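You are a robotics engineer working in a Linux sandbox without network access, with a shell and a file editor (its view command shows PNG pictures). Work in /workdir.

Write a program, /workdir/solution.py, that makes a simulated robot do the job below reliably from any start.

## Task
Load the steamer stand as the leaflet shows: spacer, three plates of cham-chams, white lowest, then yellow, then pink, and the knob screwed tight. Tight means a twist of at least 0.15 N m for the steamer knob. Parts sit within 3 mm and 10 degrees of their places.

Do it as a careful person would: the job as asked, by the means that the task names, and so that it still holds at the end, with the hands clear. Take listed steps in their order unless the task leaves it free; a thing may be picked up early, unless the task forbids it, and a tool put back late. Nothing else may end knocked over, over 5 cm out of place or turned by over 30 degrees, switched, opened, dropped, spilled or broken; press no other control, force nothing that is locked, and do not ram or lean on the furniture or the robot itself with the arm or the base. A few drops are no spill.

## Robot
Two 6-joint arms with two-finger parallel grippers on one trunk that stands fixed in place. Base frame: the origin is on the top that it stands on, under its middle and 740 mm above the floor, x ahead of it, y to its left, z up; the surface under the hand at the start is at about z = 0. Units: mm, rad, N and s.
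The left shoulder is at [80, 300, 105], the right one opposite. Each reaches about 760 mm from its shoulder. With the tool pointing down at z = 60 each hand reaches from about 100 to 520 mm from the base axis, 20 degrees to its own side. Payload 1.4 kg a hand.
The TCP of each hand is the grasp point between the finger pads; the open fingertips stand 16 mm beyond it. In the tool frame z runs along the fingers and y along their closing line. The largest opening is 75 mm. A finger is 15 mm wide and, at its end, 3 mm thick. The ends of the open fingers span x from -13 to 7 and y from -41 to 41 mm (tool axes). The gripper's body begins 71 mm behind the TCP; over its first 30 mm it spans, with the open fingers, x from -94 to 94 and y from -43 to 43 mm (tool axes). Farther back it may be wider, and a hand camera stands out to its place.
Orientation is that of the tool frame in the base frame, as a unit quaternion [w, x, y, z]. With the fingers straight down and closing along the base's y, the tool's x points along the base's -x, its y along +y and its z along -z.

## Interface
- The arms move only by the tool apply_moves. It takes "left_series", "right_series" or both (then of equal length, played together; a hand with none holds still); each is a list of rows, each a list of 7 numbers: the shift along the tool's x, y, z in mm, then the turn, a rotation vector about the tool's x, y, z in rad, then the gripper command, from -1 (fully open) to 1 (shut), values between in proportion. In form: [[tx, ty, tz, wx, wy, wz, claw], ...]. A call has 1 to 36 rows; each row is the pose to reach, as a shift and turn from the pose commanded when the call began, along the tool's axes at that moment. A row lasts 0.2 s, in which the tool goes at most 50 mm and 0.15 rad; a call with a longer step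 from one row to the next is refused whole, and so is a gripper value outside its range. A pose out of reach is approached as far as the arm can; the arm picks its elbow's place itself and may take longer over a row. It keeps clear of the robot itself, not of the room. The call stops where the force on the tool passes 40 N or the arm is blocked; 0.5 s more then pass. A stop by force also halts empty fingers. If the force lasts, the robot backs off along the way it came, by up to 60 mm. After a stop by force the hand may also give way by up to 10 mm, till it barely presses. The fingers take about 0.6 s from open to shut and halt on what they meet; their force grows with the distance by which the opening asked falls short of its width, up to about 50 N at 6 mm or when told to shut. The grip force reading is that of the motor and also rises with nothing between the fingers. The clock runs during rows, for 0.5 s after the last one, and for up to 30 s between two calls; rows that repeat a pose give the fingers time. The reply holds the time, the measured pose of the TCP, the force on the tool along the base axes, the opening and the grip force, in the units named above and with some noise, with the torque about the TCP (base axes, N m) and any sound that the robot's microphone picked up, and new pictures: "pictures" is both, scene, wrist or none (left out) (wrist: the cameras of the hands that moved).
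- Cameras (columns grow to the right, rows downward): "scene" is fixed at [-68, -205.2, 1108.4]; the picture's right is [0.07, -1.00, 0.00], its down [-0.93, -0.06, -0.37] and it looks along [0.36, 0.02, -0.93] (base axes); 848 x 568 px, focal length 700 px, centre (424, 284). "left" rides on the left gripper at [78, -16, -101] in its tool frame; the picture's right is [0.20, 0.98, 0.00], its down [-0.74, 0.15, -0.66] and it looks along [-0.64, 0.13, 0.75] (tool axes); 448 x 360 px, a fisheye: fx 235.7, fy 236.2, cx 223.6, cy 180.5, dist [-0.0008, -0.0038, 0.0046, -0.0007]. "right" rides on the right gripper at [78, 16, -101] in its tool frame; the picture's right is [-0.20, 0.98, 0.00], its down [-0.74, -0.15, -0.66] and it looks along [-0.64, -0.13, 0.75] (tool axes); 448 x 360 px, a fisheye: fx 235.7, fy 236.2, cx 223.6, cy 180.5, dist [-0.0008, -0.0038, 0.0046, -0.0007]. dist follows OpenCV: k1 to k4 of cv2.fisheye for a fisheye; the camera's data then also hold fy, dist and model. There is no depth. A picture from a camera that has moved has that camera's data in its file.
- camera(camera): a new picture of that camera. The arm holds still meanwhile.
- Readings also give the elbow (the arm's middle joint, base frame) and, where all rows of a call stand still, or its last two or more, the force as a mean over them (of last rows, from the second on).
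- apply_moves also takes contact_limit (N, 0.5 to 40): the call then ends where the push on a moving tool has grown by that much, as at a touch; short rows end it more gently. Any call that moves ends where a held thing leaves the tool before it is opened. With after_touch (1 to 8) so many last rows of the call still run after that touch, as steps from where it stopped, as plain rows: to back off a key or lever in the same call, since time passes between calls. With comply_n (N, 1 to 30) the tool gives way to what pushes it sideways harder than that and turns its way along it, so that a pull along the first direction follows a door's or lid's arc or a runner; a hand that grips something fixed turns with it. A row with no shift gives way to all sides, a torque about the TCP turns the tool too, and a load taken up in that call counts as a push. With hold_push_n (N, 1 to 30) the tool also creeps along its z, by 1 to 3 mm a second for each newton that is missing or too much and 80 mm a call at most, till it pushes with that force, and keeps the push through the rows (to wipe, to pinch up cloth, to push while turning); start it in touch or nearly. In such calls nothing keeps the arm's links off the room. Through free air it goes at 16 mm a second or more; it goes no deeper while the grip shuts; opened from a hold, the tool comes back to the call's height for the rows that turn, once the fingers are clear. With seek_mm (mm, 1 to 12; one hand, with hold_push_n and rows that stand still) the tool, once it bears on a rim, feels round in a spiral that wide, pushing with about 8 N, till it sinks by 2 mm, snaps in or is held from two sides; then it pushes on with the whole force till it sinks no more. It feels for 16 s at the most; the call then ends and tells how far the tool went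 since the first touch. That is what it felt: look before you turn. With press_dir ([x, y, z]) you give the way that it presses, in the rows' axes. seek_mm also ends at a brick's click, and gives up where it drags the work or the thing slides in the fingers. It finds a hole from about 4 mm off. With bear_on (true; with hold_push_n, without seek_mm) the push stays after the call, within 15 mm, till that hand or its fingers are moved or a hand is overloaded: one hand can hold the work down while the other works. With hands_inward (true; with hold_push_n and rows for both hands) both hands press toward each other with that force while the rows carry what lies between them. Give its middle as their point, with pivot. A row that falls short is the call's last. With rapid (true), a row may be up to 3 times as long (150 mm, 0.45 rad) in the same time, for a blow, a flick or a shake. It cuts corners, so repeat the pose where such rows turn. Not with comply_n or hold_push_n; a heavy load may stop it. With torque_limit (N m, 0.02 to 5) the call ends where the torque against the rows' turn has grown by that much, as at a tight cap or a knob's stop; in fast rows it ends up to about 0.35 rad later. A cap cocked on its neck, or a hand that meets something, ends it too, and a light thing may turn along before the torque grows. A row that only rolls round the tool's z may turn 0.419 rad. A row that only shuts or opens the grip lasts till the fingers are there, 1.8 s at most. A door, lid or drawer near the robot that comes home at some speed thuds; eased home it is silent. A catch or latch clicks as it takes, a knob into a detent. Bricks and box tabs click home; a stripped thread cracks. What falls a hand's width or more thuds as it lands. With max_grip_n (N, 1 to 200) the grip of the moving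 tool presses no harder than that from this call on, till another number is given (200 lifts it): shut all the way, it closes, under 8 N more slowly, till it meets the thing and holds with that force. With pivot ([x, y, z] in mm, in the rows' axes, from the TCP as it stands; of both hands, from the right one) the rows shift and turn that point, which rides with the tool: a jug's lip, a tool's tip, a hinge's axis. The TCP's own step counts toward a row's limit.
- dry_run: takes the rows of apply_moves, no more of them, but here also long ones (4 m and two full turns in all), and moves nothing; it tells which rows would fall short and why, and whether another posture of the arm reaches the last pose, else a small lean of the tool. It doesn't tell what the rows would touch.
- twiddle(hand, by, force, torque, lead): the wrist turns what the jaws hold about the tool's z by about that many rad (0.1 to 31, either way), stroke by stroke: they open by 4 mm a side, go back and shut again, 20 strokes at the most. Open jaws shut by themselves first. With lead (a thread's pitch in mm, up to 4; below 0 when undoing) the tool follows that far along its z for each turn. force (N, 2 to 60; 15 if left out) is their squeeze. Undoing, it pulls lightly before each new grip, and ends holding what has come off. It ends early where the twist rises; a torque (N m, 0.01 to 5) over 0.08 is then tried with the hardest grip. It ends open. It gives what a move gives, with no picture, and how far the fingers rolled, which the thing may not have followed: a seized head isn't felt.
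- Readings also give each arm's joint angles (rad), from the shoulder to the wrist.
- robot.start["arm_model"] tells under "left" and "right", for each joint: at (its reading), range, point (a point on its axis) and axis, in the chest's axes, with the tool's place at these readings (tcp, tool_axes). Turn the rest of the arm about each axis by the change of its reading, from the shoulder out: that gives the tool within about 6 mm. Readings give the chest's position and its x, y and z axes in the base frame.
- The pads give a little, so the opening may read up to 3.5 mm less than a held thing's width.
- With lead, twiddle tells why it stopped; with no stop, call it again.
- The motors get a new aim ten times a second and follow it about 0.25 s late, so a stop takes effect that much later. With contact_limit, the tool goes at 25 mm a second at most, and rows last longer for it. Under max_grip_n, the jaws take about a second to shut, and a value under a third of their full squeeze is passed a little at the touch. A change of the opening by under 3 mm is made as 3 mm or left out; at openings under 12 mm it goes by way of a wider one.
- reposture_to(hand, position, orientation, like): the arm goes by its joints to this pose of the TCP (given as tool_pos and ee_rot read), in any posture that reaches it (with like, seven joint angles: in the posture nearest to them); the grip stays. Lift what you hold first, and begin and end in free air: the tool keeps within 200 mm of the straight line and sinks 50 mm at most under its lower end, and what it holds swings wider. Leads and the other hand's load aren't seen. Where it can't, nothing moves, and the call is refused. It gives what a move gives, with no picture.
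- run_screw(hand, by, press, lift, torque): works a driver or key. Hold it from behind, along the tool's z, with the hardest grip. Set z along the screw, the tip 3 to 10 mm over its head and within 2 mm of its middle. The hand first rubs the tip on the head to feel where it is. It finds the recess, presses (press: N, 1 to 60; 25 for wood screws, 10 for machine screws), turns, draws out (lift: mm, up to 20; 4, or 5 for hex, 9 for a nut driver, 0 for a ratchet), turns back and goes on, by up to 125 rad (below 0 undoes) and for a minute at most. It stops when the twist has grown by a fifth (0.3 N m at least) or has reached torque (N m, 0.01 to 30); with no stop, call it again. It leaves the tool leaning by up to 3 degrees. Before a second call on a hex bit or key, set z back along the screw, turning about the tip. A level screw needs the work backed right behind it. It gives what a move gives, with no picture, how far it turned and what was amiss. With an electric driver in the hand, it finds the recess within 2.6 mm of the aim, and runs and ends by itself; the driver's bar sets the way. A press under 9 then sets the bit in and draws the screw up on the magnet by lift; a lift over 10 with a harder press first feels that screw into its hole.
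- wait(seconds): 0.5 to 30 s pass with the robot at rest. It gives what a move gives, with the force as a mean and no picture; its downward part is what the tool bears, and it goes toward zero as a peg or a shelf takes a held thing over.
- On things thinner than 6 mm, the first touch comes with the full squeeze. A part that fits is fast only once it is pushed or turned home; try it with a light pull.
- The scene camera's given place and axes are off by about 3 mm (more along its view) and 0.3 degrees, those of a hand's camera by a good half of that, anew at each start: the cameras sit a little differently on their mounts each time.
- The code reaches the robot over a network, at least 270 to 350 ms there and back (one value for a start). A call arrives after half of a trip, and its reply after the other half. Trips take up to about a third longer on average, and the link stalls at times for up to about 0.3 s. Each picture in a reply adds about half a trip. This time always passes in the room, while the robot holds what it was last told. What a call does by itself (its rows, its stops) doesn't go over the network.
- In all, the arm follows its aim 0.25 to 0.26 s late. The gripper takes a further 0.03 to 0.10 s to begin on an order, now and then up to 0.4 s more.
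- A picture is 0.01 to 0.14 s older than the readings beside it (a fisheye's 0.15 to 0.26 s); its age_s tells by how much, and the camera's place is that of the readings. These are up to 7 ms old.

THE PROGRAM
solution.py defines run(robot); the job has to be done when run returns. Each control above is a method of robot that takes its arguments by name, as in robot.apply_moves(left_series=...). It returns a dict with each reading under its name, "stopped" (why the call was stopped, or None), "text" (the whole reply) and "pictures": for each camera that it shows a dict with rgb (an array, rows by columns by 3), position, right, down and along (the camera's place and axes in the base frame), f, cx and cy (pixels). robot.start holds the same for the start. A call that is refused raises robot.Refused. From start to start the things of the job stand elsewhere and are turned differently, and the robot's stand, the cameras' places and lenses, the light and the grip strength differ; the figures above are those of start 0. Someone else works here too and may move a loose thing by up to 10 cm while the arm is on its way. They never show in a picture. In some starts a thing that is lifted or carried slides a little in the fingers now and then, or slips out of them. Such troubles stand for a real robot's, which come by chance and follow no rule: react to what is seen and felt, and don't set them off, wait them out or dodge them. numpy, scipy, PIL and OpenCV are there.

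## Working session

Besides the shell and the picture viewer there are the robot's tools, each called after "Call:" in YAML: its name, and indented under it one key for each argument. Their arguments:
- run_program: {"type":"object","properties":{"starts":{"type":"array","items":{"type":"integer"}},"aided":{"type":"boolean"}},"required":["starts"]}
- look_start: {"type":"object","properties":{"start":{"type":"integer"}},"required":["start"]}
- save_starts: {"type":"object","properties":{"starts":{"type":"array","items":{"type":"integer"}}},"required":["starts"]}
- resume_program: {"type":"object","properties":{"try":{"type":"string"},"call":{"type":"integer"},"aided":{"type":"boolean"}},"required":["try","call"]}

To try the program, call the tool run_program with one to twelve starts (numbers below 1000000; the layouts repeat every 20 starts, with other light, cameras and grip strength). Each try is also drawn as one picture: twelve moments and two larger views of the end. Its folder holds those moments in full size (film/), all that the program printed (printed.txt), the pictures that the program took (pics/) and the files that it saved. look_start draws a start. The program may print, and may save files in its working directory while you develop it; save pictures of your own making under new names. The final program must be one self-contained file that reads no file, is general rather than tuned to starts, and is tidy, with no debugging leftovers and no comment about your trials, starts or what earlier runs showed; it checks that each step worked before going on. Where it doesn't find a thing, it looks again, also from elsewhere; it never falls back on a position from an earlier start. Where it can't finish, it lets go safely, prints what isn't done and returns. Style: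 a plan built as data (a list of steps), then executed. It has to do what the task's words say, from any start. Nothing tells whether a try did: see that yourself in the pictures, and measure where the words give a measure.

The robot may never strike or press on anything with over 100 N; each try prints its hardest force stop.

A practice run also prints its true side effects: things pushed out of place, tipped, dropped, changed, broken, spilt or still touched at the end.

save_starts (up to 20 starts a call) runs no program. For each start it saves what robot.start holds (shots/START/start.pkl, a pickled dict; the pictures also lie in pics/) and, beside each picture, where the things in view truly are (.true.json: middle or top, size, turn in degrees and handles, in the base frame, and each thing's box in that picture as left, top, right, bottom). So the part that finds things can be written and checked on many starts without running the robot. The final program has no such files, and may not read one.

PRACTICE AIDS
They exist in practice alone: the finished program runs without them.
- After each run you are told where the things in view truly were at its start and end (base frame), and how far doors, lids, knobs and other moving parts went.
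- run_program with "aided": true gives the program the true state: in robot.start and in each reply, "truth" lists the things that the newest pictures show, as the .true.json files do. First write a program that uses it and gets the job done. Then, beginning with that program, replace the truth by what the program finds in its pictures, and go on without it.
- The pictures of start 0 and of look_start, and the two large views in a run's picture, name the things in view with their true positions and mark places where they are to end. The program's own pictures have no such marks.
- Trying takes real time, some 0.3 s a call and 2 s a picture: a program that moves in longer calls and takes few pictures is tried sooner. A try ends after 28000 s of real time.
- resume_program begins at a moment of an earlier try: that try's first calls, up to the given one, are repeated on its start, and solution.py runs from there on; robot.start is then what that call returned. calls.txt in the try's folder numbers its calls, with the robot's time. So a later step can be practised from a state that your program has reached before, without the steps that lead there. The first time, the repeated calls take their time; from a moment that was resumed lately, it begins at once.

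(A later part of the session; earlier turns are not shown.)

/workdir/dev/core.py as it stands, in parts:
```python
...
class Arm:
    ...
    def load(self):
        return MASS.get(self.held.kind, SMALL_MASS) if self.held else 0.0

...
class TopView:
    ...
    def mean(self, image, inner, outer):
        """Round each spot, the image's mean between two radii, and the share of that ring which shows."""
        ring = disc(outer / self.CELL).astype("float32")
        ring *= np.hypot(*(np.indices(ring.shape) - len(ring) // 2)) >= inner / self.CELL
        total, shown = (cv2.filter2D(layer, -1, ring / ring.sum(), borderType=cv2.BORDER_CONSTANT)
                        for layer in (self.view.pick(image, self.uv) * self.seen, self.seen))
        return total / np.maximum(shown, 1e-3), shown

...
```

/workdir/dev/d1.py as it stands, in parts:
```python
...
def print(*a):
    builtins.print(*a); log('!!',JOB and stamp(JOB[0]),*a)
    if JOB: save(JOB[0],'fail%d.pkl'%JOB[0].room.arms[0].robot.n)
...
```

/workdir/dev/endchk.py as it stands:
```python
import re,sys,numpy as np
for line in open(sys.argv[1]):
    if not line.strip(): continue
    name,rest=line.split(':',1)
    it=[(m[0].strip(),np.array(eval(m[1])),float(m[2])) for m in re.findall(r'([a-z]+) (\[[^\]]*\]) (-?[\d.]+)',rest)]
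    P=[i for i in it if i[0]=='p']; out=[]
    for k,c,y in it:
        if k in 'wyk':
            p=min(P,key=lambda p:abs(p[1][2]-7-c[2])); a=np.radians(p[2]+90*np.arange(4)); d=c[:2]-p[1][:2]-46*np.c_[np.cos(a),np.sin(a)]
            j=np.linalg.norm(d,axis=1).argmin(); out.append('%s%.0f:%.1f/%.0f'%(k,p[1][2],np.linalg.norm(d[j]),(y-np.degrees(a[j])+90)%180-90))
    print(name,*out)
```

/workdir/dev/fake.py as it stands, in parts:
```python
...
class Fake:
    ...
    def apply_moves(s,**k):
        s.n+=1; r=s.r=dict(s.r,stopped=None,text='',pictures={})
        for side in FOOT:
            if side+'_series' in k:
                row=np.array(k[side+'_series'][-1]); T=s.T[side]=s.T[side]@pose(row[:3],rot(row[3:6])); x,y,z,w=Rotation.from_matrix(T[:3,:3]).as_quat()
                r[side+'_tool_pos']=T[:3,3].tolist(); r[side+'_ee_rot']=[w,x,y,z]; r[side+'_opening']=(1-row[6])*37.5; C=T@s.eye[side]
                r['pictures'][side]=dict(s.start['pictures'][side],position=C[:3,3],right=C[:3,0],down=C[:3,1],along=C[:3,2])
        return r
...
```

```bash
cd /workdir/dev; cat > t143.py <<'E'
import cv2,glob,numpy as np,sys,json
from scipy import ndimage
fs=sorted(glob.glob('/workdir/runs/%s/pics/*[tt].png'%sys.argv[1]),key=lambda f:int(f.split('/')[-1].split('_')[0]))
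for f in fs[-22:]:
    im=np.log(cv2.GaussianBlur(cv2.imread(f).astype('float32'),(0,0),1)+10); m=(im[...,2]-im[...,1]>0.1); m[150:]=0; m[:,:60]=0; m[:,390:]=0
    lab,n=ndimage.label(m); out=[]
    for k in range(1,n+1):
        ys,xs=np.nonzero(lab==k)
        if len(ys)>300: out.append((xs.mean(),ys.mean()))
    print(f.split('/')[-1],json.load(open(f[:-3]+'json'))['position'],' '.join('%.1f,%.1f'%o for o in sorted(out)))
E
python3 t143.py 069_start141
```

```text
711_left.png [286.8, 146.5, 206.9] 177.1,30.4 189.3,85.3 272.7,98.3 309.4,55.5
717_left.png [288.0, 145.5, 206.6] 180.2,31.4 191.7,86.5 275.3,99.6 312.6,56.5
726_left.png [286.9, 146.8, 206.0] 177.6,31.5 189.8,86.7 273.5,99.7 310.5,56.8
732_left.png [287.7, 146.9, 204.9] 176.8,31.7 189.4,86.7 300.7,68.2
740_left.png [287.2, 145.8, 205.3] 178.7,32.7 190.9,87.1 274.3,99.8 311.1,57.9
747_left.png [287.4, 146.1, 204.9] 178.4,34.7 189.7,88.8 300.4,71.2
755_left.png [287.1, 145.9, 205.4] 179.7,34.5 191.0,88.6 274.5,101.3 311.4,59.4
764_left.png [287.8, 146.4, 203.9] 177.6,34.2 189.6,88.8 273.8,101.6 311.5,59.4
772_left.png [288.1, 145.8, 203.4] 177.6,35.0 190.0,89.2 274.3,101.6 311.8,59.6
780_left.png [287.7, 145.7, 203.5] 177.6,35.7 189.9,89.6 300.8,72.0
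789_left.png [286.4, 146.0, 203.6] 176.0,36.5 188.8,90.0 299.2,72.0
796_left.png [287.2, 146.7, 202.0] 175.4,36.7 188.3,90.6 299.9,72.6
804_left.png [288.2, 145.1, 203.9] 180.5,35.6 191.2,89.6 302.3,72.2
812_left.png [288.1, 146.3, 201.7] 177.0,37.3 189.7,90.9 301.2,73.3
819_left.png [287.8, 145.2, 202.1] 177.6,38.6 189.6,91.8 300.2,74.4
828_left.png [287.6, 146.3, 201.5] 176.9,40.1 189.4,93.1 300.4,75.0
836_left.png [286.9, 144.6, 201.4] 181.8,41.6 192.4,93.5 302.6,76.8
844_left.png [287.8, 146.3, 202.0] 181.4,39.0 191.8,92.0 303.1,75.0
852_left.png [287.7, 146.0, 201.1] 181.7,40.5 192.4,93.3 304.0,76.4
861_left.png [287.6, 145.1, 200.0] 182.4,42.3 193.1,94.2 304.1,78.3
869_left.png [288.1, 145.9, 199.8] 182.5,40.8 193.2,94.4 275.9,107.6 316.3,67.3
876_left.png [288.1, 145.5, 200.6] 161.2,64.3 202.0,105.4 257.3,12.6 275.8,47.3 288.2,103.8
```

```bash
cd /workdir; cmp solution.py runs/069_start141/solution.py && echo same
```

```text
same
```

Call:
run_program:
  starts: [147,148,150,151,152,153,154,155]
  aided: false

```text
start 147: the program ran to its end; ended at 2104 s after 817 calls; force stops 0; side effects: none; picture: runs/070_start147/film.png
truly, at the start (base frame, mm): steamer stand middle [423.0, -16.0, 84.0], turned 177.0 degrees; spacer sleeve middle [308.0, -104.0, 12.0], turned -92.0 degrees; steamer plate middle [199.0, 148.0, 20.0], turned -2.0 degrees; white cham-cham middle [351.0, -167.0, 22.0], turned -115.0 degrees; white cham-cham middle [515.0, -254.0, 10.0], turned -93.0 degrees; white cham-cham middle [268.0, -415.0, 12.0], turned -20.0 degrees; white cham-cham middle [455.0, -396.0, 22.0], turned -103.0 degrees; steamer plate middle [446.0, 416.0, 20.0], turned -126.0 degrees; yellow cham-cham middle [420.0, -200.0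, 22.0], turned -34.0 degrees; yellow cham-cham middle [229.0, -201.0, 10.0], turned 102.0 degrees; yellow cham-cham middle [157.0, -42.0, 10.0], turned -22.0 degrees; yellow cham-cham middle [288.0, 18.0, 10.0], turned 114.0 degrees; steamer plate middle [509.0, 177.0, 20.0], turned -14.0 degrees; pink cham-cham middle [216.0, -400.0, 10.0], turned 42.0 degrees; pink cham-cham middle [259.0, -126.0, 10.0], turned 96.0 degrees; pink cham-cham middle [229.0, -325.0, 10.0], turned -89.0 degrees
truly, at the end (base frame, mm): steamer stand middle [395.0, -33.0, 84.0], turned 134.0 degrees; steamer plate middle [394.0, -33.0, 55.0], turned -46.0 degrees; white cham-cham middle [363.0, 1.0, 50.0], turned 135.0 degrees; white cham-cham middle [361.0, -64.0, 48.0], turned 44.0 degrees; steamer plate middle [395.0, -32.0, 135.0], turned 44.0 degrees; yellow cham-cham middle [361.0, -65.0, 88.0], turned 45.0 degrees; yellow cham-cham middle [427.0, -66.0, 87.0], turned 133.0 degrees; yellow cham-cham middle [362.0, 0.0, 90.0], turned 134.0 degrees; steamer plate middle [394.0, -33.0, 95.0], turned -46.0 degrees; pink cham-cham middle [363.0, 0.0, 129.0], turned -46.0 degrees; pink cham-cham middle [428.0, -1.0, 128.0], turned 43.0 degrees; pink cham-cham middle [362.0, -64.0, 128.0], turned -137.0 degrees; pink cham-cham middle [427.0, -67.0, 127.0], turned -46.0 degrees; steamer knob middle [395.0, -33.0, 171.0], turned 108.0 degrees; dough board middle [363.0, -280.0, 6.0], turned -90.0 degrees; pot lid middle [208.0, -565.0, 10.0], turned 90.0 degrees
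lay the white cham-chams in it: the white cham-cham lies on its side
lay the pink cham-chams in it: the pink cham-cham is not where it was
Done.

start 148: the program ran to its end; ended at 2129 s after 802 calls; force stops 0; side effects: none; picture: runs/070_start148/film.png
truly, at the start (base frame, mm): steamer stand middle [359.0, 75.0, 84.0], turned -81.0 degrees; spacer sleeve middle [191.0, 132.0, 12.0], turned -96.0 degrees; steamer plate middle [239.0, 287.0, 20.0], turned 33.0 degrees; white cham-cham middle [482.0, 99.0, 10.0], turned 113.0 degrees; white cham-cham middle [385.0, -119.0, 22.0], turned -66.0 degrees; white cham-cham middle [331.0, -50.0, 12.0], turned -175.0 degrees; steamer plate middle [407.0, 499.0, 20.0], turned 3.0 degrees; yellow cham-cham middle [142.0, 1.0, 10.0], turned -24.0 degrees; yellow cham-cham middle [234.0, -148.0, 22.0], turned -21.0 degrees; yellow cham-cham middle [302.0, -294.0, 22.0], turned 178.0 degrees; yellow cham-cham middle [385.0, -44.0, 10.0], turned 86.0 degrees; steamer plate middle [610.0, 232.0, 20.0], turned -90.0 degrees; pink cham-cham middle [247.0, -343.0, 10.0], turned 5.0 degrees; pink cham-cham middle [459.0, -319.0, 10.0], turned 54.0 degrees; pink cham-cham middle [423.0, 244.0, 10.0], turned 61.0 degrees; pink cham-cham middle [243.0, 70.0, 10.0], turned 82.0 degrees
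truly, at the end (base frame, mm): steamer stand middle [410.0, 141.0, 84.0], turned -124.0 degrees; steamer plate middle [409.0, 141.0, 135.0], turned -124.0 degrees; white cham-cham middle [445.0, 114.0, 48.0], turned 148.0 degrees; white cham-cham middle [384.0, 104.0, 50.0], turned -124.0 degrees; steamer plate middle [409.0, 141.0, 55.0], turned -124.0 degrees; yellow cham-cham middle [446.0, 115.0, 88.0], turned -34.0 degrees; yellow cham-cham middle [383.0, 103.0, 90.0], turned 56.0 degrees; steamer plate middle [409.0, 141.0, 95.0], turned 146.0 degrees; pink cham-cham middle [436.0, 178.0, 127.0], turned 55.0 degrees; pink cham-cham middle [383.0, 104.0, 129.0], turned 56.0 degrees; pink cham-cham middle [445.0, 114.0, 128.0], turned -35.0 degrees; pink cham-cham middle [372.0, 167.0, 128.0], turned 146.0 degrees; steamer knob middle [410.0, 141.0, 171.0], turned -126.0 degrees; dough board middle [319.0, -183.0, 6.0], turned -95.0 degrees; tin cover middle [403.0, -475.0, 18.0], turned -90.0 degrees
put the spacer on the stand: the left arm did not get through: the robot would not go there
lay the white cham-chams in it: the white cham-cham lies on its side
A white cham-cham seems to lie a little off its place and cannot be taken out again.
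Done.

start 150: the program ran to its end; ended at 1971 s after 755 calls; force stops 0; side effects: none; picture: runs/070_start150/film.png
truly, at the start (base frame, mm): steamer stand middle [401.0, 303.0, 84.0], turned -93.0 degrees; spacer sleeve middle [433.0, 179.0, 12.0], turned 88.0 degrees; steamer plate middle [216.0, 492.0, 20.0], turned -18.0 degrees; white cham-cham middle [505.0, 332.0, 10.0], turned -129.0 degrees; white cham-cham middle [384.0, 171.0, 10.0], turned 112.0 degrees; white cham-cham middle [195.0, 116.0, 10.0], turned 117.0 degrees; white cham-cham middle [172.0, -5.0, 10.0], turned 77.0 degrees; steamer plate middle [362.0, 719.0, 20.0], turned 121.0 degrees; yellow cham-cham middle [198.0, -107.0, 10.0], turned -66.0 degrees; yellow cham-cham middle [475.0, -67.0, 22.0], turned 92.0 degrees; yellow cham-cham middle [277.0, 350.0, 10.0], turned 88.0 degrees; yellow cham-cham middle [386.0, 54.0, 22.0], turned -173.0 degrees; steamer plate middle [592.0, 482.0, 20.0], turned 3.0 degrees; pink cham-cham middle [498.0, 134.0, 10.0], turned -157.0 degrees; pink cham-cham middle [406.0, -75.0, 22.0], turned -50.0 degrees; pink cham-cham middle [314.0, 49.0, 22.0], turned 147.0 degrees
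truly, at the end (base frame, mm): steamer stand middle [405.0, 308.0, 84.0], turned -128.0 degrees; steamer plate middle [405.0, 308.0, 95.0], turned -38.0 degrees; white cham-cham middle [442.0, 279.0, 49.0], turned 142.0 degrees; white cham-cham middle [377.0, 273.0, 50.0], turned 52.0 degrees; steamer plate middle [404.0, 308.0, 135.0], turned 51.0 degrees; yellow cham-cham middle [441.0, 280.0, 89.0], turned -39.0 degrees; yellow cham-cham middle [376.0, 271.0, 90.0], turned 52.0 degrees; steamer plate middle [405.0, 308.0, 55.0], turned -38.0 degrees; pink cham-cham middle [377.0, 273.0, 129.0], turned 53.0 degrees; pink cham-cham middle [442.0, 281.0, 128.0], turned -38.0 degrees; pink cham-cham middle [434.0, 344.0, 128.0], turned -128.0 degrees; pink cham-cham middle [368.0, 336.0, 128.0], turned -38.0 degrees; steamer knob middle [405.0, 308.0, 171.0], turned 117.0 degrees; pot lid middle [208.0, -265.0, 10.0], turned 90.0 degrees; pot lid middle [208.0, -350.0, 10.0], turned 90.0 degrees; tin cover middle [403.0, -275.0, 18.0], turned -90.0 degrees
lay the white cham-chams in it: the left arm did not get through: the robot would not go there
lay the yellow cham-chams in it: the left arm did not get through: stopped in row 7 (left hand): the held thing left the tool; the commanded pose is now the measured one
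put plate 3 on the stand: the left arm did not get through: stopped in row 6 (left hand): the held thing left the tool; the commanded pose is now the measured one
Done.

start 151: the program ran to its end; ended at 2194 s after 851 calls; force stops 0; side effects: none; picture: runs/070_start151/film.png
truly, at the start (base frame, mm): steamer stand middle [378.0, 86.0, 84.0], turned -87.0 degrees; steamer plate middle [273.0, 293.0, 20.0], turned -87.0 degrees; white cham-cham middle [221.0, -232.0, 10.0], turned 37.0 degrees; white cham-cham middle [267.0, 68.0, 10.0], turned 139.0 degrees; white cham-cham middle [514.0, 123.0, 10.0], turned 98.0 degrees; white cham-cham middle [473.0, -297.0, 22.0], turned -53.0 degrees; steamer plate middle [518.0, 485.0, 20.0], turned 9.0 degrees; yellow cham-cham middle [462.0, -209.0, 22.0], turned -132.0 degrees; yellow cham-cham middle [321.0, -24.0, 10.0], turned -118.0 degrees; yellow cham-cham middle [186.0, 96.0, 10.0], turned 54.0 degrees; yellow cham-cham middle [141.0, -12.0, 10.0], turned 140.0 degrees; steamer plate middle [528.0, 250.0, 20.0], turned -87.0 degrees; pink cham-cham middle [387.0, -328.0, 10.0], turned 168.0 degrees; pink cham-cham middle [502.0, 49.0, 10.0], turned 146.0 degrees; pink cham-cham middle [443.0, -51.0, 16.0], turned -64.0 degrees; pink cham-cham middle [511.0, -86.0, 10.0], turned -69.0 degrees
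truly, at the end (base frame, mm): steamer stand middle [383.0, 87.0, 84.0], turned -140.0 degrees; steamer plate middle [382.0, 87.0, 135.0], turned -140.0 degrees; white cham-cham middle [353.0, 122.0, 48.0], turned 130.0 degrees; white cham-cham middle [347.0, 57.0, 50.0], turned 40.0 degrees; white cham-cham middle [412.0, 53.0, 48.0], turned -51.0 degrees; steamer plate middle [382.0, 87.0, 95.0], turned -50.0 degrees; yellow cham-cham middle [412.0, 53.0, 88.0], turned -51.0 degrees; yellow cham-cham middle [347.0, 58.0, 89.0], turned -140.0 degrees; yellow cham-cham middle [353.0, 123.0, 88.0], turned 130.0 degrees; steamer plate middle [383.0, 87.0, 55.0], turned -140.0 degrees; pink cham-cham middle [347.0, 60.0, 129.0], turned -140.0 degrees; pink cham-cham middle [413.0, 52.0, 128.0], turned 130.0 degrees; pink cham-cham middle [419.0, 118.0, 127.0], turned -140.0 degrees; pink cham-cham middle [353.0, 123.0, 128.0], turned -50.0 degrees; steamer knob middle [383.0, 87.0, 171.0], turned -125.0 degrees; pot lid middle [208.0, -465.0, 10.0], turned 90.0 degrees
put the spacer on the stand: the spacer sticks on the rod
lay the white cham-chams in it: the left arm did not get through: stopped in row 6 (left hand): the held thing left the tool; the commanded pose is now the measured one
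Done.

start 152: the program ran to its end; ended at 2045 s after 768 calls; force stops 0; side effects: none; picture: runs/070_start152/film.png
truly, at the start (base frame, mm): steamer stand middle [358.0, 237.0, 84.0], turned -117.0 degrees; spacer sleeve middle [537.0, 298.0, 12.0], turned -63.0 degrees; steamer plate middle [163.0, 488.0, 20.0], turned -180.0 degrees; white cham-cham middle [363.0, 101.0, 22.0], turned 80.0 degrees; white cham-cham middle [294.0, -129.0, 10.0], turned -53.0 degrees; white cham-cham middle [299.0, 22.0, 22.0], turned 124.0 degrees; white cham-cham middle [210.0, -111.0, 10.0], turned -32.0 degrees; steamer plate middle [390.0, 704.0, 20.0], turned -1.0 degrees; yellow cham-cham middle [184.0, -16.0, 10.0], turned 150.0 degrees; yellow cham-cham middle [230.0, 82.0, 12.0], turned 71.0 degrees; yellow cham-cham middle [206.0, 147.0, 10.0], turned 28.0 degrees; yellow cham-cham middle [445.0, 92.0, 22.0], turned -19.0 degrees; steamer plate middle [444.0, 445.0, 20.0], turned 94.0 degrees; pink cham-cham middle [159.0, 229.0, 10.0], turned -34.0 degrees; pink cham-cham middle [405.0, -132.0, 10.0], turned 30.0 degrees; pink cham-cham middle [508.0, 83.0, 10.0], turned -58.0 degrees
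truly, at the end (base frame, mm): steamer stand middle [363.0, 239.0, 84.0], turned -154.0 degrees; steamer plate middle [363.0, 239.0, 135.0], turned 115.0 degrees; white cham-cham middle [321.0, 218.0, 50.0], turned 25.0 degrees; white cham-cham middle [382.0, 198.0, 48.0], turned 115.0 degrees; steamer plate middle [363.0, 239.0, 95.0], turned -65.0 degrees; yellow cham-cham middle [321.0, 219.0, 90.0], turned 26.0 degrees; yellow cham-cham middle [383.0, 197.0, 88.0], turned -65.0 degrees; steamer plate middle [363.0, 239.0, 55.0], turned 25.0 degrees; pink cham-cham middle [405.0, 259.0, 127.0], turned -155.0 degrees; pink cham-cham middle [321.0, 219.0, 129.0], turned 25.0 degrees; pink cham-cham middle [343.0, 281.0, 128.0], turned -65.0 degrees; pink cham-cham middle [383.0, 198.0, 128.0], turned -65.0 degrees; steamer knob middle [363.0, 239.0, 171.0], turned 21.0 degrees; tin cover middle [403.0, -275.0, 18.0], turned -90.0 degrees; garnish tin middle [373.0, -520.0, 30.0], turned -90.0 degrees
lay the yellow cham-chams in it: the yellow cham-cham lies on its side
lay the pink cham-chams in it: the pink cham-cham is not where it was
Done.

start 153: the program ran to its end; ended at 2080 s after 834 calls; force stops 0; side effects: none; picture: runs/070_start153/film.png
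truly, at the start (base frame, mm): steamer stand middle [405.0, -116.0, 84.0], turned -91.0 degrees; spacer sleeve middle [327.0, -15.0, 12.0], turned -44.0 degrees; steamer plate middle [203.0, 71.0, 20.0], turned -81.0 degrees; white cham-cham middle [483.0, -220.0, 10.0], turned 13.0 degrees; white cham-cham middle [233.0, -256.0, 12.0], turned 41.0 degrees; white cham-cham middle [370.0, -418.0, 22.0], turned -40.0 degrees; white cham-cham middle [255.0, -532.0, 10.0], turned -3.0 degrees; steamer plate middle [448.0, 290.0, 20.0], turned 17.0 degrees; yellow cham-cham middle [392.0, -521.0, 10.0], turned -171.0 degrees; yellow cham-cham middle [497.0, -464.0, 10.0], turned -101.0 degrees; yellow cham-cham middle [455.0, -516.0, 10.0], turned -179.0 degrees; yellow cham-cham middle [209.0, -333.0, 10.0], turned 68.0 degrees; steamer plate middle [600.0, -34.0, 20.0], turned -67.0 degrees; pink cham-cham middle [437.0, -361.0, 22.0], turned -20.0 degrees; pink cham-cham middle [417.0, -292.0, 22.0], turned -78.0 degrees; pink cham-cham middle [228.0, -420.0, 10.0], turned 68.0 degrees
truly, at the end (base frame, mm): steamer stand middle [406.0, -112.0, 84.0], turned -121.0 degrees; steamer plate middle [406.0, -112.0, 55.0], turned -121.0 degrees; white cham-cham middle [367.0, -88.0, 48.0], turned -30.0 degrees; white cham-cham middle [430.0, -72.0, 47.0], turned 59.0 degrees; white cham-cham middle [382.0, -151.0, 50.0], turned -122.0 degrees; steamer plate middle [405.0, -112.0, 135.0], turned -36.0 degrees; yellow cham-cham middle [364.0, -91.0, 88.0], turned -28.0 degrees; yellow cham-cham middle [427.0, -71.0, 87.0], turned -118.0 degrees; yellow cham-cham middle [384.0, -153.0, 89.0], turned 61.0 degrees; steamer plate middle [406.0, -112.0, 95.0], turned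 -118.0 degrees; pink cham-cham middle [443.0, -139.0, 128.0], turned -35.0 degrees; pink cham-cham middle [378.0, -149.0, 129.0], turned 54.0 degrees; pink cham-cham middle [368.0, -86.0, 128.0], turned -35.0 degrees; pink cham-cham middle [432.0, -74.0, 128.0], turned 55.0 degrees; steamer knob middle [406.0, -112.0, 171.0], turned -64.0 degrees; dough board middle [363.0, -380.0, 6.0], turned -90.0 degrees
lay the white cham-chams in it: the white cham-cham lies on its side
lay the pink cham-chams in it: the pink cham-cham is not where it was
Done.

start 154: the program ran to its end; ended at 1820 s after 676 calls; force stops 0; side effects: none; picture: runs/070_start154/film.png
truly, at the start (base frame, mm): steamer stand middle [322.0, 77.0, 84.0], turned 100.0 degrees; spacer sleeve middle [91.0, -102.0, 12.0], turned 121.0 degrees; steamer plate middle [212.0, 255.0, 20.0], turned -1.0 degrees; white cham-cham middle [471.0, 3.0, 10.0], turned -163.0 degrees; white cham-cham middle [202.0, -183.0, 10.0], turned -19.0 degrees; white cham-cham middle [365.0, -35.0, 10.0], turned 100.0 degrees; white cham-cham middle [508.0, -318.0, 10.0], turned -92.0 degrees; steamer plate middle [294.0, 500.0, 20.0], turned 93.0 degrees; yellow cham-cham middle [397.0, -97.0, 22.0], turned 150.0 degrees; yellow cham-cham middle [429.0, -280.0, 22.0], turned -162.0 degrees; yellow cham-cham middle [315.0, -321.0, 10.0], turned -56.0 degrees; yellow cham-cham middle [470.0, 108.0, 10.0], turned 50.0 degrees; steamer plate middle [529.0, 281.0, 20.0], turned -85.0 degrees; pink cham-cham middle [257.0, -361.0, 10.0], turned 82.0 degrees; pink cham-cham middle [410.0, -180.0, 22.0], turned 29.0 degrees; pink cham-cham middle [403.0, -326.0, 10.0], turned -177.0 degrees
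truly, at the end (base frame, mm): steamer stand middle [327.0, 78.0, 84.0], turned 51.0 degrees; steamer plate middle [327.0, 79.0, 135.0], turned -130.0 degrees; white cham-cham middle [297.0, 43.0, 47.0], turned -130.0 degrees; white cham-cham middle [364.0, 51.0, 48.0], turned -40.0 degrees; steamer plate middle [327.0, 78.0, 55.0], turned -130.0 degrees; yellow cham-cham middle [362.0, 49.0, 88.0], turned 140.0 degrees; yellow cham-cham middle [297.0, 43.0, 87.0], turned -129.0 degrees; steamer plate middle [327.0, 78.0, 95.0], turned 140.0 degrees; pink cham-cham middle [297.0, 43.0, 128.0], turned -129.0 degrees; pink cham-cham middle [291.0, 108.0, 128.0], turned -39.0 degrees; pink cham-cham middle [356.0, 114.0, 129.0], turned -129.0 degrees; pink cham-cham middle [363.0, 49.0, 128.0], turned 140.0 degrees; steamer knob middle [327.0, 78.0, 171.0], turned -38.0 degrees; pot lid middle [208.0, -465.0, 10.0], turned 90.0 degrees; dough board middle [363.0, -180.0, 6.0], turned -90.0 degrees; tin cover middle [403.0, -475.0, 18.0], turned -90.0 degrees
put plate 2 on the stand: no clear way for the right arm
Done.

start 155: the program ran to its end; ended at 2055 s after 828 calls; force stops 0; side effects: none; picture: runs/070_start155/film.png
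truly, at the start (base frame, mm): steamer stand middle [345.0, 98.0, 84.0], turned -74.0 degrees; spacer sleeve middle [508.0, 75.0, 12.0], turned -70.0 degrees; steamer plate middle [274.0, 279.0, 20.0], turned -86.0 degrees; white cham-cham middle [436.0, -322.0, 10.0], turned 65.0 degrees; white cham-cham middle [350.0, -19.0, 10.0], turned 90.0 degrees; white cham-cham middle [343.0, -330.0, 10.0], turned 91.0 degrees; white cham-cham middle [358.0, -126.0, 22.0], turned -116.0 degrees; steamer plate middle [294.0, 500.0, 20.0], turned -130.0 degrees; yellow cham-cham middle [272.0, -43.0, 12.0], turned -159.0 degrees; yellow cham-cham middle [499.0, -193.0, 12.0], turned 123.0 degrees; yellow cham-cham middle [281.0, -290.0, 22.0], turned 108.0 degrees; yellow cham-cham middle [426.0, -185.0, 22.0], turned -59.0 degrees; steamer plate middle [588.0, 265.0, 20.0], turned -124.0 degrees; pink cham-cham middle [226.0, -311.0, 10.0], turned 98.0 degrees; pink cham-cham middle [403.0, -28.0, 10.0], turned 144.0 degrees; pink cham-cham middle [291.0, -178.0, 22.0], turned 81.0 degrees
truly, at the end (base frame, mm): steamer plate middle [352.0, 99.0, 55.0], turned -121.0 degrees; white cham-cham middle [329.0, 61.0, 50.0], turned 59.0 degrees; white cham-cham middle [392.0, 76.0, 48.0], turned -31.0 degrees; steamer plate middle [352.0, 99.0, 95.0], turned -31.0 degrees; yellow cham-cham middle [392.0, 75.0, 88.0], turned -32.0 degrees; yellow cham-cham middle [327.0, 61.0, 90.0], turned -121.0 degrees; yellow cham-cham middle [312.0, 124.0, 88.0], turned -30.0 degrees; steamer plate middle [351.0, 99.0, 135.0], turned 58.0 degrees; pink cham-cham middle [312.0, 125.0, 128.0], turned 149.0 degrees; pink cham-cham middle [376.0, 138.0, 128.0], turned 58.0 degrees;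 pink cham-cham middle [328.0, 61.0, 129.0], turned 58.0 degrees; pink cham-cham middle [392.0, 76.0, 129.0], turned -32.0 degrees; steamer knob middle [352.0, 99.0, 171.0], turned 152.0 degrees; pot lid middle [208.0, -465.0, 10.0], turned 90.0 degrees; dough board middle [363.0, -180.0, 6.0], turned -90.0 degrees; tin cover middle [403.0, -475.0, 18.0], turned -90.0 degrees
lay the yellow cham-chams in it: the yellow cham-cham lies on its side
Done.
```

```bash
cd /workdir/dev; cat > e70.txt <<'E'
147: p [394,-33,55] -46 w [363,1,50] 135 w [361,-64,48] 44 p [395,-32,135] 44 y [361,-65,88] 45 y [427,-66,87] 133 y [362,0,90] 134 p [394,-33,95] -46 k [363,0,129] -46 k [428,-1,128] 43 k [362,-64,128] -137 k [427,-67,127] -46
148: p [409,141,135] -124 w [445,114,48] 148 w [384,104,50] -124 p [409,141,55] -124 y [446,115,88] -34 y [383,103,90] 56 p [409,141,95] 146 k [436,178,127] 55 k [383,104,129] 56 k [445,114,128] -35 k [372,167,128] 146
150: p [405,308,95] -38 w [442,279,49] 142 w [377,273,50] 52 p [404,308,135] 51 y [441,280,89] -39 y [376,271,90] 52 p [405,308,55] -38 k [377,273,129] 53 k [442,281,128] -38 k [434,344,128] -128 k [368,336,128] -38
151: p [382,87,135] -140 w [353,122,48] 130 w [347,57,50] 40 w [412,53,48] -51 p [382,87,95] -50 y [412,53,88] -51 y [347,58,89] -140 y [353,123,88] 130 p [383,87,55] -140 k [347,60,129] -140 k [413,52,128] 130 k [419,118,127] -140 k [353,123,128] -50
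152: p [363,239,135] 115 w [321,218,50] 25 w [382,198,48] 115 p [363,239,95] -65 y [321,219,90] 26 y [383,197,88] -65 p [363,239,55] 25 k [405,259,127] -155 k [321,219,129] 25 k [343,281,128] -65 k [383,198,128] -65
153: p [406,-112,55] -121 w [367,-88,48] -30 w [430,-72,47] 59 w [382,-151,50] -122 p [405,-112,135] -36 y [364,-91,88] -28 y [427,-71,87] -118 y [384,-153,89] 61 p [406,-112,95] -118 k [443,-139,128] -35 k [378,-149,129] 54 k [368,-86,128] -35 k [432,-74,128] 55
154: p [327,79,135] -130 w [297,43,47] -130 w [364,51,48] -40 p [327,78,55] -130 y [362,49,88] 140 y [297,43,87] -129 p [327,78,95] 140 k [297,43,128] -129 k [291,108,128] -39 k [356,114,129] -129 k [363,49,128] 140
155: p [352,99,55] -121 w [329,61,50] 59 w [392,76,48] -31 p [352,99,95] -31 y [392,75,88] -32 y [327,61,90] -121 y [312,124,88] -30 p [351,99,135] 58 k [312,125,128] 149 k [376,138,128] 58 k [328,61,129] 58 k [392,76,129] -32
E
python3 endchk.py e70.txt; cmp ../solution.py ../runs/070_start148/solution.py && echo same
```

```text
147 w55:1.3/1 w55:1.0/0 y95:0.1/1 y95:1.0/-1 y95:0.1/0 k135:1.1/0 k135:1.0/-1 k135:0.1/-1 k135:1.9/0
148 w55:2.5/2 w55:1.3/0 y95:1.2/0 y95:0.3/-0 k135:1.7/-1 k135:1.2/0 k135:2.5/-1 k135:1.2/0
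150 w55:1.0/0 w55:1.3/-0 y95:0.4/-1 y95:1.0/-0 k135:2.1/2 k135:3.0/1 k135:1.1/1 k135:1.0/1
151 w55:0.5/0 w55:0.9/0 w55:1.4/-1 y95:1.3/-1 y95:0.6/0 y95:1.0/0 k135:2.6/0 k135:1.5/0 k135:2.3/0 k135:1.0/0
152 w55:1.6/0 w55:0.8/0 y95:0.6/1 y95:0.6/0 k135:0.6/0 k135:0.6/0 k135:0.6/0 k135:0.9/0
153 w55:0.5/1 w55:0.6/0 w55:0.5/-1 y95:1.5/0 y95:0.7/0 y95:0.6/-1 k135:0.8/1 k135:0.2/0 k135:1.1/1 k135:0.8/1
154 w55:0.5/0 w55:3.1/0 y95:0.6/0 y95:0.5/1 k135:0.9/1 k135:1.0/1 k135:0.6/1 k135:0.9/0
155 w55:1.6/0 w55:0.9/0 y95:0.6/-1 y95:1.9/0 y95:1.4/1 k135:1.6/1 k135:0.6/0 k135:1.7/0 k135:2.4/0
same
```

View /workdir/runs/070_start148/film.png

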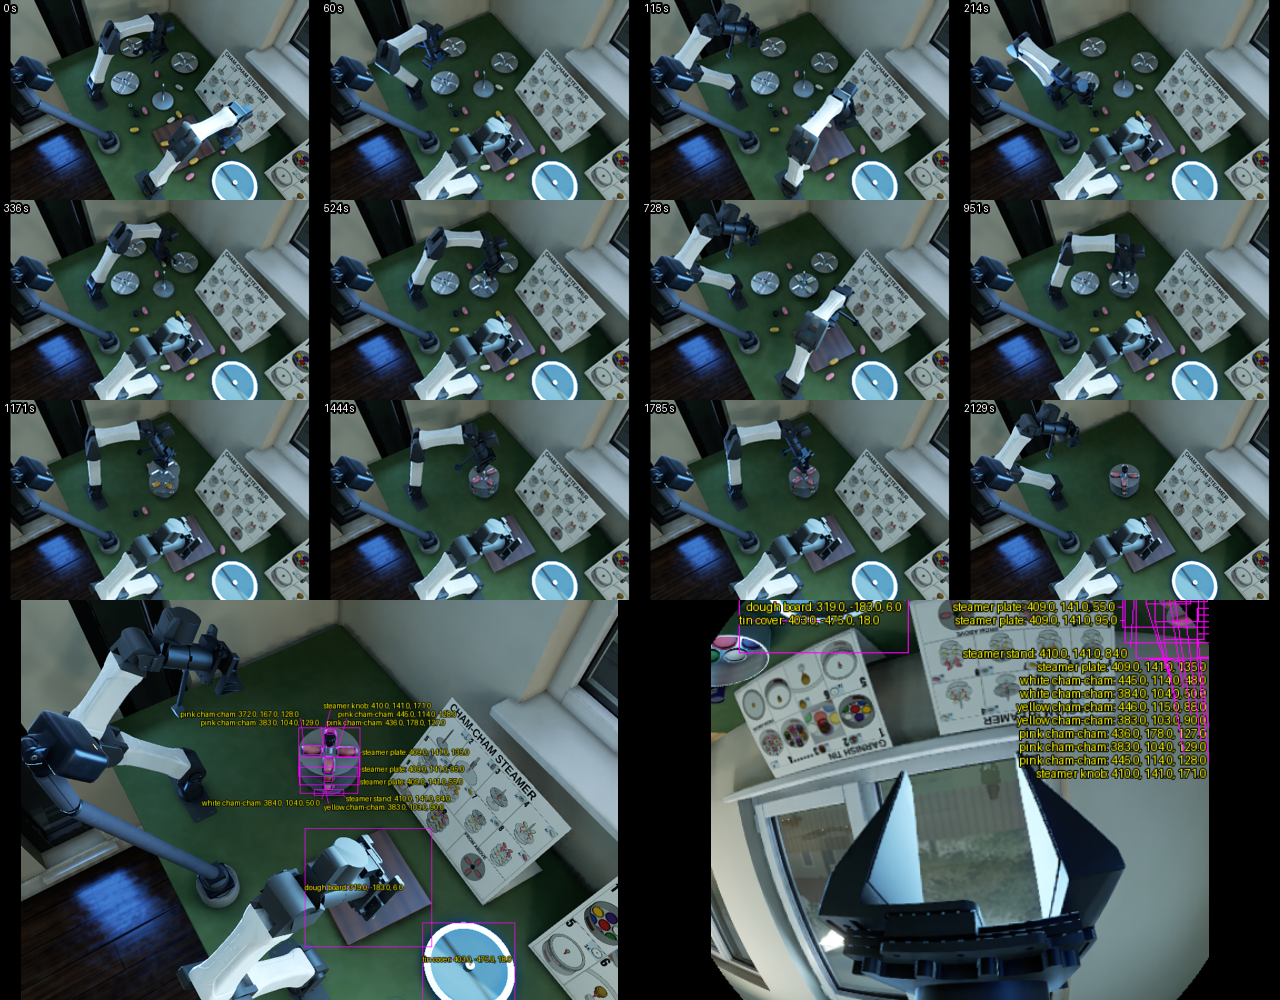

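```bash
cd /workdir; ls -l --time-style=full-iso runs/069_start1{41,46}/film.png runs/070_start1{48,51}/film.png runs/070_start148/solution.py | cut -c24-; for s in 148 150 154; do echo $s; tail -7 runs/070_start$s/calls.txt | tr '\n' ';'; ls runs/070_start$s/pics | sort -n | tail -2; done; head -3 runs/070_start148/calls.txt
```

```text
t 1654378 1970-01-01 00:00:00.000000000 +0000 runs/069_start141/film.png
t 1632349 1970-01-01 00:00:00.000000000 +0000 runs/069_start146/film.png
t 1703151 1970-01-01 00:00:00.000000000 +0000 runs/070_start148/film.png
t  137110 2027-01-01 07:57:54.878165685 +0000 runs/070_start148/solution.py
t 1583550 1970-01-01 00:00:00.000000000 +0000 runs/070_start151/film.png
148
796 2112.0 s apply_moves;797 2113.5 s apply_moves;798 2120.4 s apply_moves;799 2121.5 s apply_moves;800 2124.0 s apply_moves;801 2127.5 s apply_moves;802 2128.6 s reposture_to;865_left.json
865_left.png
150
749 1953.9 s apply_moves;750 1955.3 s apply_moves;751 1962.1 s apply_moves;752 1963.2 s apply_moves;753 1965.6 s apply_moves;754 1969.7 s apply_moves;755 1970.8 s reposture_to;819_left.json
819_left.png
154
670 1803.5 s apply_moves;671 1804.9 s apply_moves;672 1811.7 s apply_moves;673 1812.7 s apply_moves;674 1815.1 s apply_moves;675 1818.7 s apply_moves;676 1819.7 s reposture_to;738_left.json
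738_left.png
1 2.1 s apply_moves
2 3.3 s reposture_to
3 5.6 s apply_moves
```

```bash
cd /workdir; cmp solution.py dev/sol_069.py && echo "final version is saved as dev/sol_069.py"
cat > dev/insp.py <<'E'
import numpy as np
from scipy.spatial.transform import Rotation
def offsets(T):
    P=[t for t in T if 'plate' in t['name']]; out={}
    for t in T:
        if 'cham' in t['name'] and P:
            p=min(P,key=lambda p:abs(p['centre'][2]-7-t['centre'][2]))
            if abs(p['centre'][2]-7-t['centre'][2])>10: continue
            a=np.radians(p['yaw']); d=np.subtract(t['centre'],p['centre'])[:2]; z=(d[0]+1j*d[1])*np.exp(-1j*a)
            k=int(np.round(np.angle(z)/(np.pi/2)))%4; e=z*1j**-k-46
            out[t['name'][0]+str(k)]=(e.real,e.imag,(t['yaw']-p['yaw']-90*k+90)%180-90)
    return out
def run(robot):
    r=robot.start; side=min(('left','right'),key=lambda s:r[s+'_tool_pos'][2])
    S=[offsets(r.get('truth') or [])]; print('first',{k:round(float(np.hypot(*v[:2])),1) for k,v in sorted(S[0].items())})
    robot.apply_moves(**{side+'_series':[[0,0,0,0,0,0,1]]*5},max_grip_n=30)
    for _ in range(11):
        w,x,y,z=r[side+'_ee_rot']; up=Rotation.from_quat([x,y,z,w]).as_matrix()[2]
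        r=robot.apply_moves(**{side+'_series':[[0,0,0,*map(float,-0.07*s*up),1] for s in(.5,1,1)]},pictures='wrist'); S.append(offsets(r.get('truth') or []))
    for k in sorted(set().union(*S)):
        v=np.array([s[k] for s in S if k in s]); print(k,'n',len(v),'off %.1f mm (%.1f, %.1f) turn %.0f'%(np.hypot(*v.mean(0)[:2]),*v.mean(0)))
E
cp dev/insp.py solution.py
```

```text
final version is saved as dev/sol_069.py
```

Call:
resume_program:
  try: "070_start148"
  call: 799
  aided: true

```text
start 148: the program ran to its end; ended at 2143 s after 12 calls; force stops 0; side effects: st knob is still touched; picture: runs/071_start148/film.png
truly, at the start (base frame, mm): steamer stand middle [359.0, 75.0, 84.0], turned -81.0 degrees; spacer sleeve middle [191.0, 132.0, 12.0], turned -96.0 degrees; steamer plate middle [239.0, 287.0, 20.0], turned 33.0 degrees; white cham-cham middle [482.0, 99.0, 10.0], turned 113.0 degrees; white cham-cham middle [385.0, -119.0, 22.0], turned -66.0 degrees; white cham-cham middle [331.0, -50.0, 12.0], turned -175.0 degrees; steamer plate middle [407.0, 499.0, 20.0], turned 3.0 degrees; yellow cham-cham middle [142.0, 1.0, 10.0], turned -24.0 degrees; yellow cham-cham middle [234.0, -148.0, 22.0], turned -21.0 degrees; yellow cham-cham middle [302.0, -294.0, 22.0], turned 178.0 degrees; yellow cham-cham middle [385.0, -44.0, 10.0], turned 86.0 degrees; steamer plate middle [610.0, 232.0, 20.0], turned -90.0 degrees; pink cham-cham middle [247.0, -343.0, 10.0], turned 5.0 degrees; pink cham-cham middle [459.0, -319.0, 10.0], turned 54.0 degrees; pink cham-cham middle [423.0, 244.0, 10.0], turned 61.0 degrees; pink cham-cham middle [243.0, 70.0, 10.0], turned 82.0 degrees
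truly, at the end (base frame, mm): steamer stand middle [414.0, 143.0, 84.0], turned -155.0 degrees; steamer plate middle [413.0, 143.0, 135.0], turned -156.0 degrees; white cham-cham middle [430.0, 102.0, 48.0], turned 117.0 degrees; white cham-cham middle [373.0, 124.0, 50.0], turned -155.0 degrees; steamer plate middle [413.0, 143.0, 55.0], turned -155.0 degrees; yellow cham-cham middle [431.0, 101.0, 88.0], turned -65.0 degrees; yellow cham-cham middle [372.0, 124.0, 89.0], turned 24.0 degrees; steamer plate middle [413.0, 143.0, 95.0], turned 115.0 degrees; pink cham-cham middle [455.0, 161.0, 128.0], turned 23.0 degrees; pink cham-cham middle [371.0, 125.0, 129.0], turned 25.0 degrees; pink cham-cham middle [430.0, 101.0, 128.0], turned -66.0 degrees; pink cham-cham middle [395.0, 185.0, 128.0], turned 115.0 degrees; steamer knob middle [414.0, 143.0, 171.0], turned -166.0 degrees; dough board middle [319.0, -183.0, 6.0], turned -95.0 degrees; steamer leaflet middle [634.0, -172.0, 133.0], turned -92.0 degrees; tin cover middle [403.0, -475.0, 18.0], turned -90.0 degrees
first {'p0': 1.2, 'p1': 2.5, 'p2': 1.7, 'w0': 1.3, 'w1': 2.5, 'w2': 0.7, 'w3': 1.3, 'y0': 0.3, 'y1': 0.3, 'y2': 1.2, 'y3': 0.9}
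p0 n 12 off 1.2 mm (-0.7, -1.0) turn 0
p1 n 12 off 2.4 mm (-0.9, -2.3) turn -0
p2 n 12 off 0.9 mm (-0.2, -0.9) turn -1
w0 n 12 off 1.2 mm (-1.2, 0.0) turn 0
w1 n 12 off 3.2 mm (-1.6, -2.7) turn 2
w2 n 12 off 0.8 mm (-0.3, 0.7) turn 0
w3 n 12 off 1.3 mm (0.8, -1.1) turn 0
y0 n 12 off 0.6 mm (-0.2, -0.5) turn -0
y1 n 12 off 0.3 mm (-0.2, -0.2) turn -0
y2 n 12 off 1.5 mm (-0.6, -1.4) turn 0
y3 n 12 off 0.4 mm (0.3, 0.1) turn -0
```

Call:
resume_program:
  try: "070_start154"
  call: 673
  aided: true

```text
start 154: the program ran to its end; ended at 1833 s after 12 calls; force stops 0; side effects: st knob is still touched; picture: runs/072_start154/film.png
truly, at the start (base frame, mm): steamer stand middle [322.0, 77.0, 84.0], turned 100.0 degrees; spacer sleeve middle [91.0, -102.0, 12.0], turned 121.0 degrees; steamer plate middle [212.0, 255.0, 20.0], turned -1.0 degrees; white cham-cham middle [471.0, 3.0, 10.0], turned -163.0 degrees; white cham-cham middle [202.0, -183.0, 10.0], turned -19.0 degrees; white cham-cham middle [365.0, -35.0, 10.0], turned 100.0 degrees; white cham-cham middle [508.0, -318.0, 10.0], turned -92.0 degrees; steamer plate middle [294.0, 500.0, 20.0], turned 93.0 degrees; yellow cham-cham middle [397.0, -97.0, 22.0], turned 150.0 degrees; yellow cham-cham middle [429.0, -280.0, 22.0], turned -162.0 degrees; yellow cham-cham middle [315.0, -321.0, 10.0], turned -56.0 degrees; yellow cham-cham middle [470.0, 108.0, 10.0], turned 50.0 degrees; steamer plate middle [529.0, 281.0, 20.0], turned -85.0 degrees; pink cham-cham middle [257.0, -361.0, 10.0], turned 82.0 degrees; pink cham-cham middle [410.0, -180.0, 22.0], turned 29.0 degrees; pink cham-cham middle [403.0, -326.0, 10.0], turned -177.0 degrees
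truly, at the end (base frame, mm): steamer stand middle [330.0, 73.0, 84.0], turned 17.0 degrees; steamer plate middle [330.0, 72.0, 135.0], turned -164.0 degrees; white cham-cham middle [280.0, 54.0, 47.0], turned -164.0 degrees; white cham-cham middle [312.0, 122.0, 48.0], turned -74.0 degrees; white cham-cham middle [341.0, 20.0, 48.0], turned -74.0 degrees; steamer plate middle [330.0, 72.0, 55.0], turned -164.0 degrees; yellow cham-cham middle [319.0, 118.0, 88.0], turned 106.0 degrees; yellow cham-cham middle [344.0, 21.0, 88.0], turned 121.0 degrees; yellow cham-cham middle [284.0, 55.0, 87.0], turned -164.0 degrees; steamer plate middle [330.0, 72.0, 95.0], turned 106.0 degrees; pink cham-cham middle [286.0, 61.0, 128.0], turned -163.0 degrees; pink cham-cham middle [318.0, 121.0, 129.0], turned -73.0 degrees; pink cham-cham middle [376.0, 90.0, 129.0], turned -164.0 degrees; pink cham-cham middle [346.0, 31.0, 128.0], turned 106.0 degrees; steamer knob middle [330.0, 72.0, 171.0], turned -78.0 degrees; dough board middle [363.0, -180.0, 6.0], turned -90.0 degrees
first {'p0': 0.9, 'p2': 0.6, 'p3': 1.0, 'w0': 0.5, 'w1': 3.1, 'w2': 1.7, 'w3': 0.5, 'y0': 2.7, 'y1': 0.5, 'y2': 0.6, 'y3': 1.0}
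p0 n 12 off 1.3 mm (-0.2, -1.2) turn 1
p2 n 12 off 3.6 mm (1.7, 3.2) turn 0
p3 n 12 off 3.0 mm (2.9, -0.9) turn 1
w0 n 12 off 6.9 mm (6.1, 3.1) turn 0
w1 n 12 off 7.2 mm (6.6, -2.9) turn -1
w2 n 12 off 6.7 mm (-5.8, -3.3) turn 0
w3 n 12 off 7.0 mm (6.5, 2.6) turn -0
y0 n 12 off 2.8 mm (0.9, -2.7) turn 0
y1 n 12 off 4.4 mm (2.7, 3.4) turn 0
y2 n 12 off 6.4 mm (6.4, -0.3) turn 11
y3 n 12 off 0.2 mm (-0.1, 0.1) turn -0
```

```bash
cd /workdir; cp dev/sol_069.py solution.py; cmp solution.py runs/070_start148/solution.py && echo restored
```

```text
restored
```

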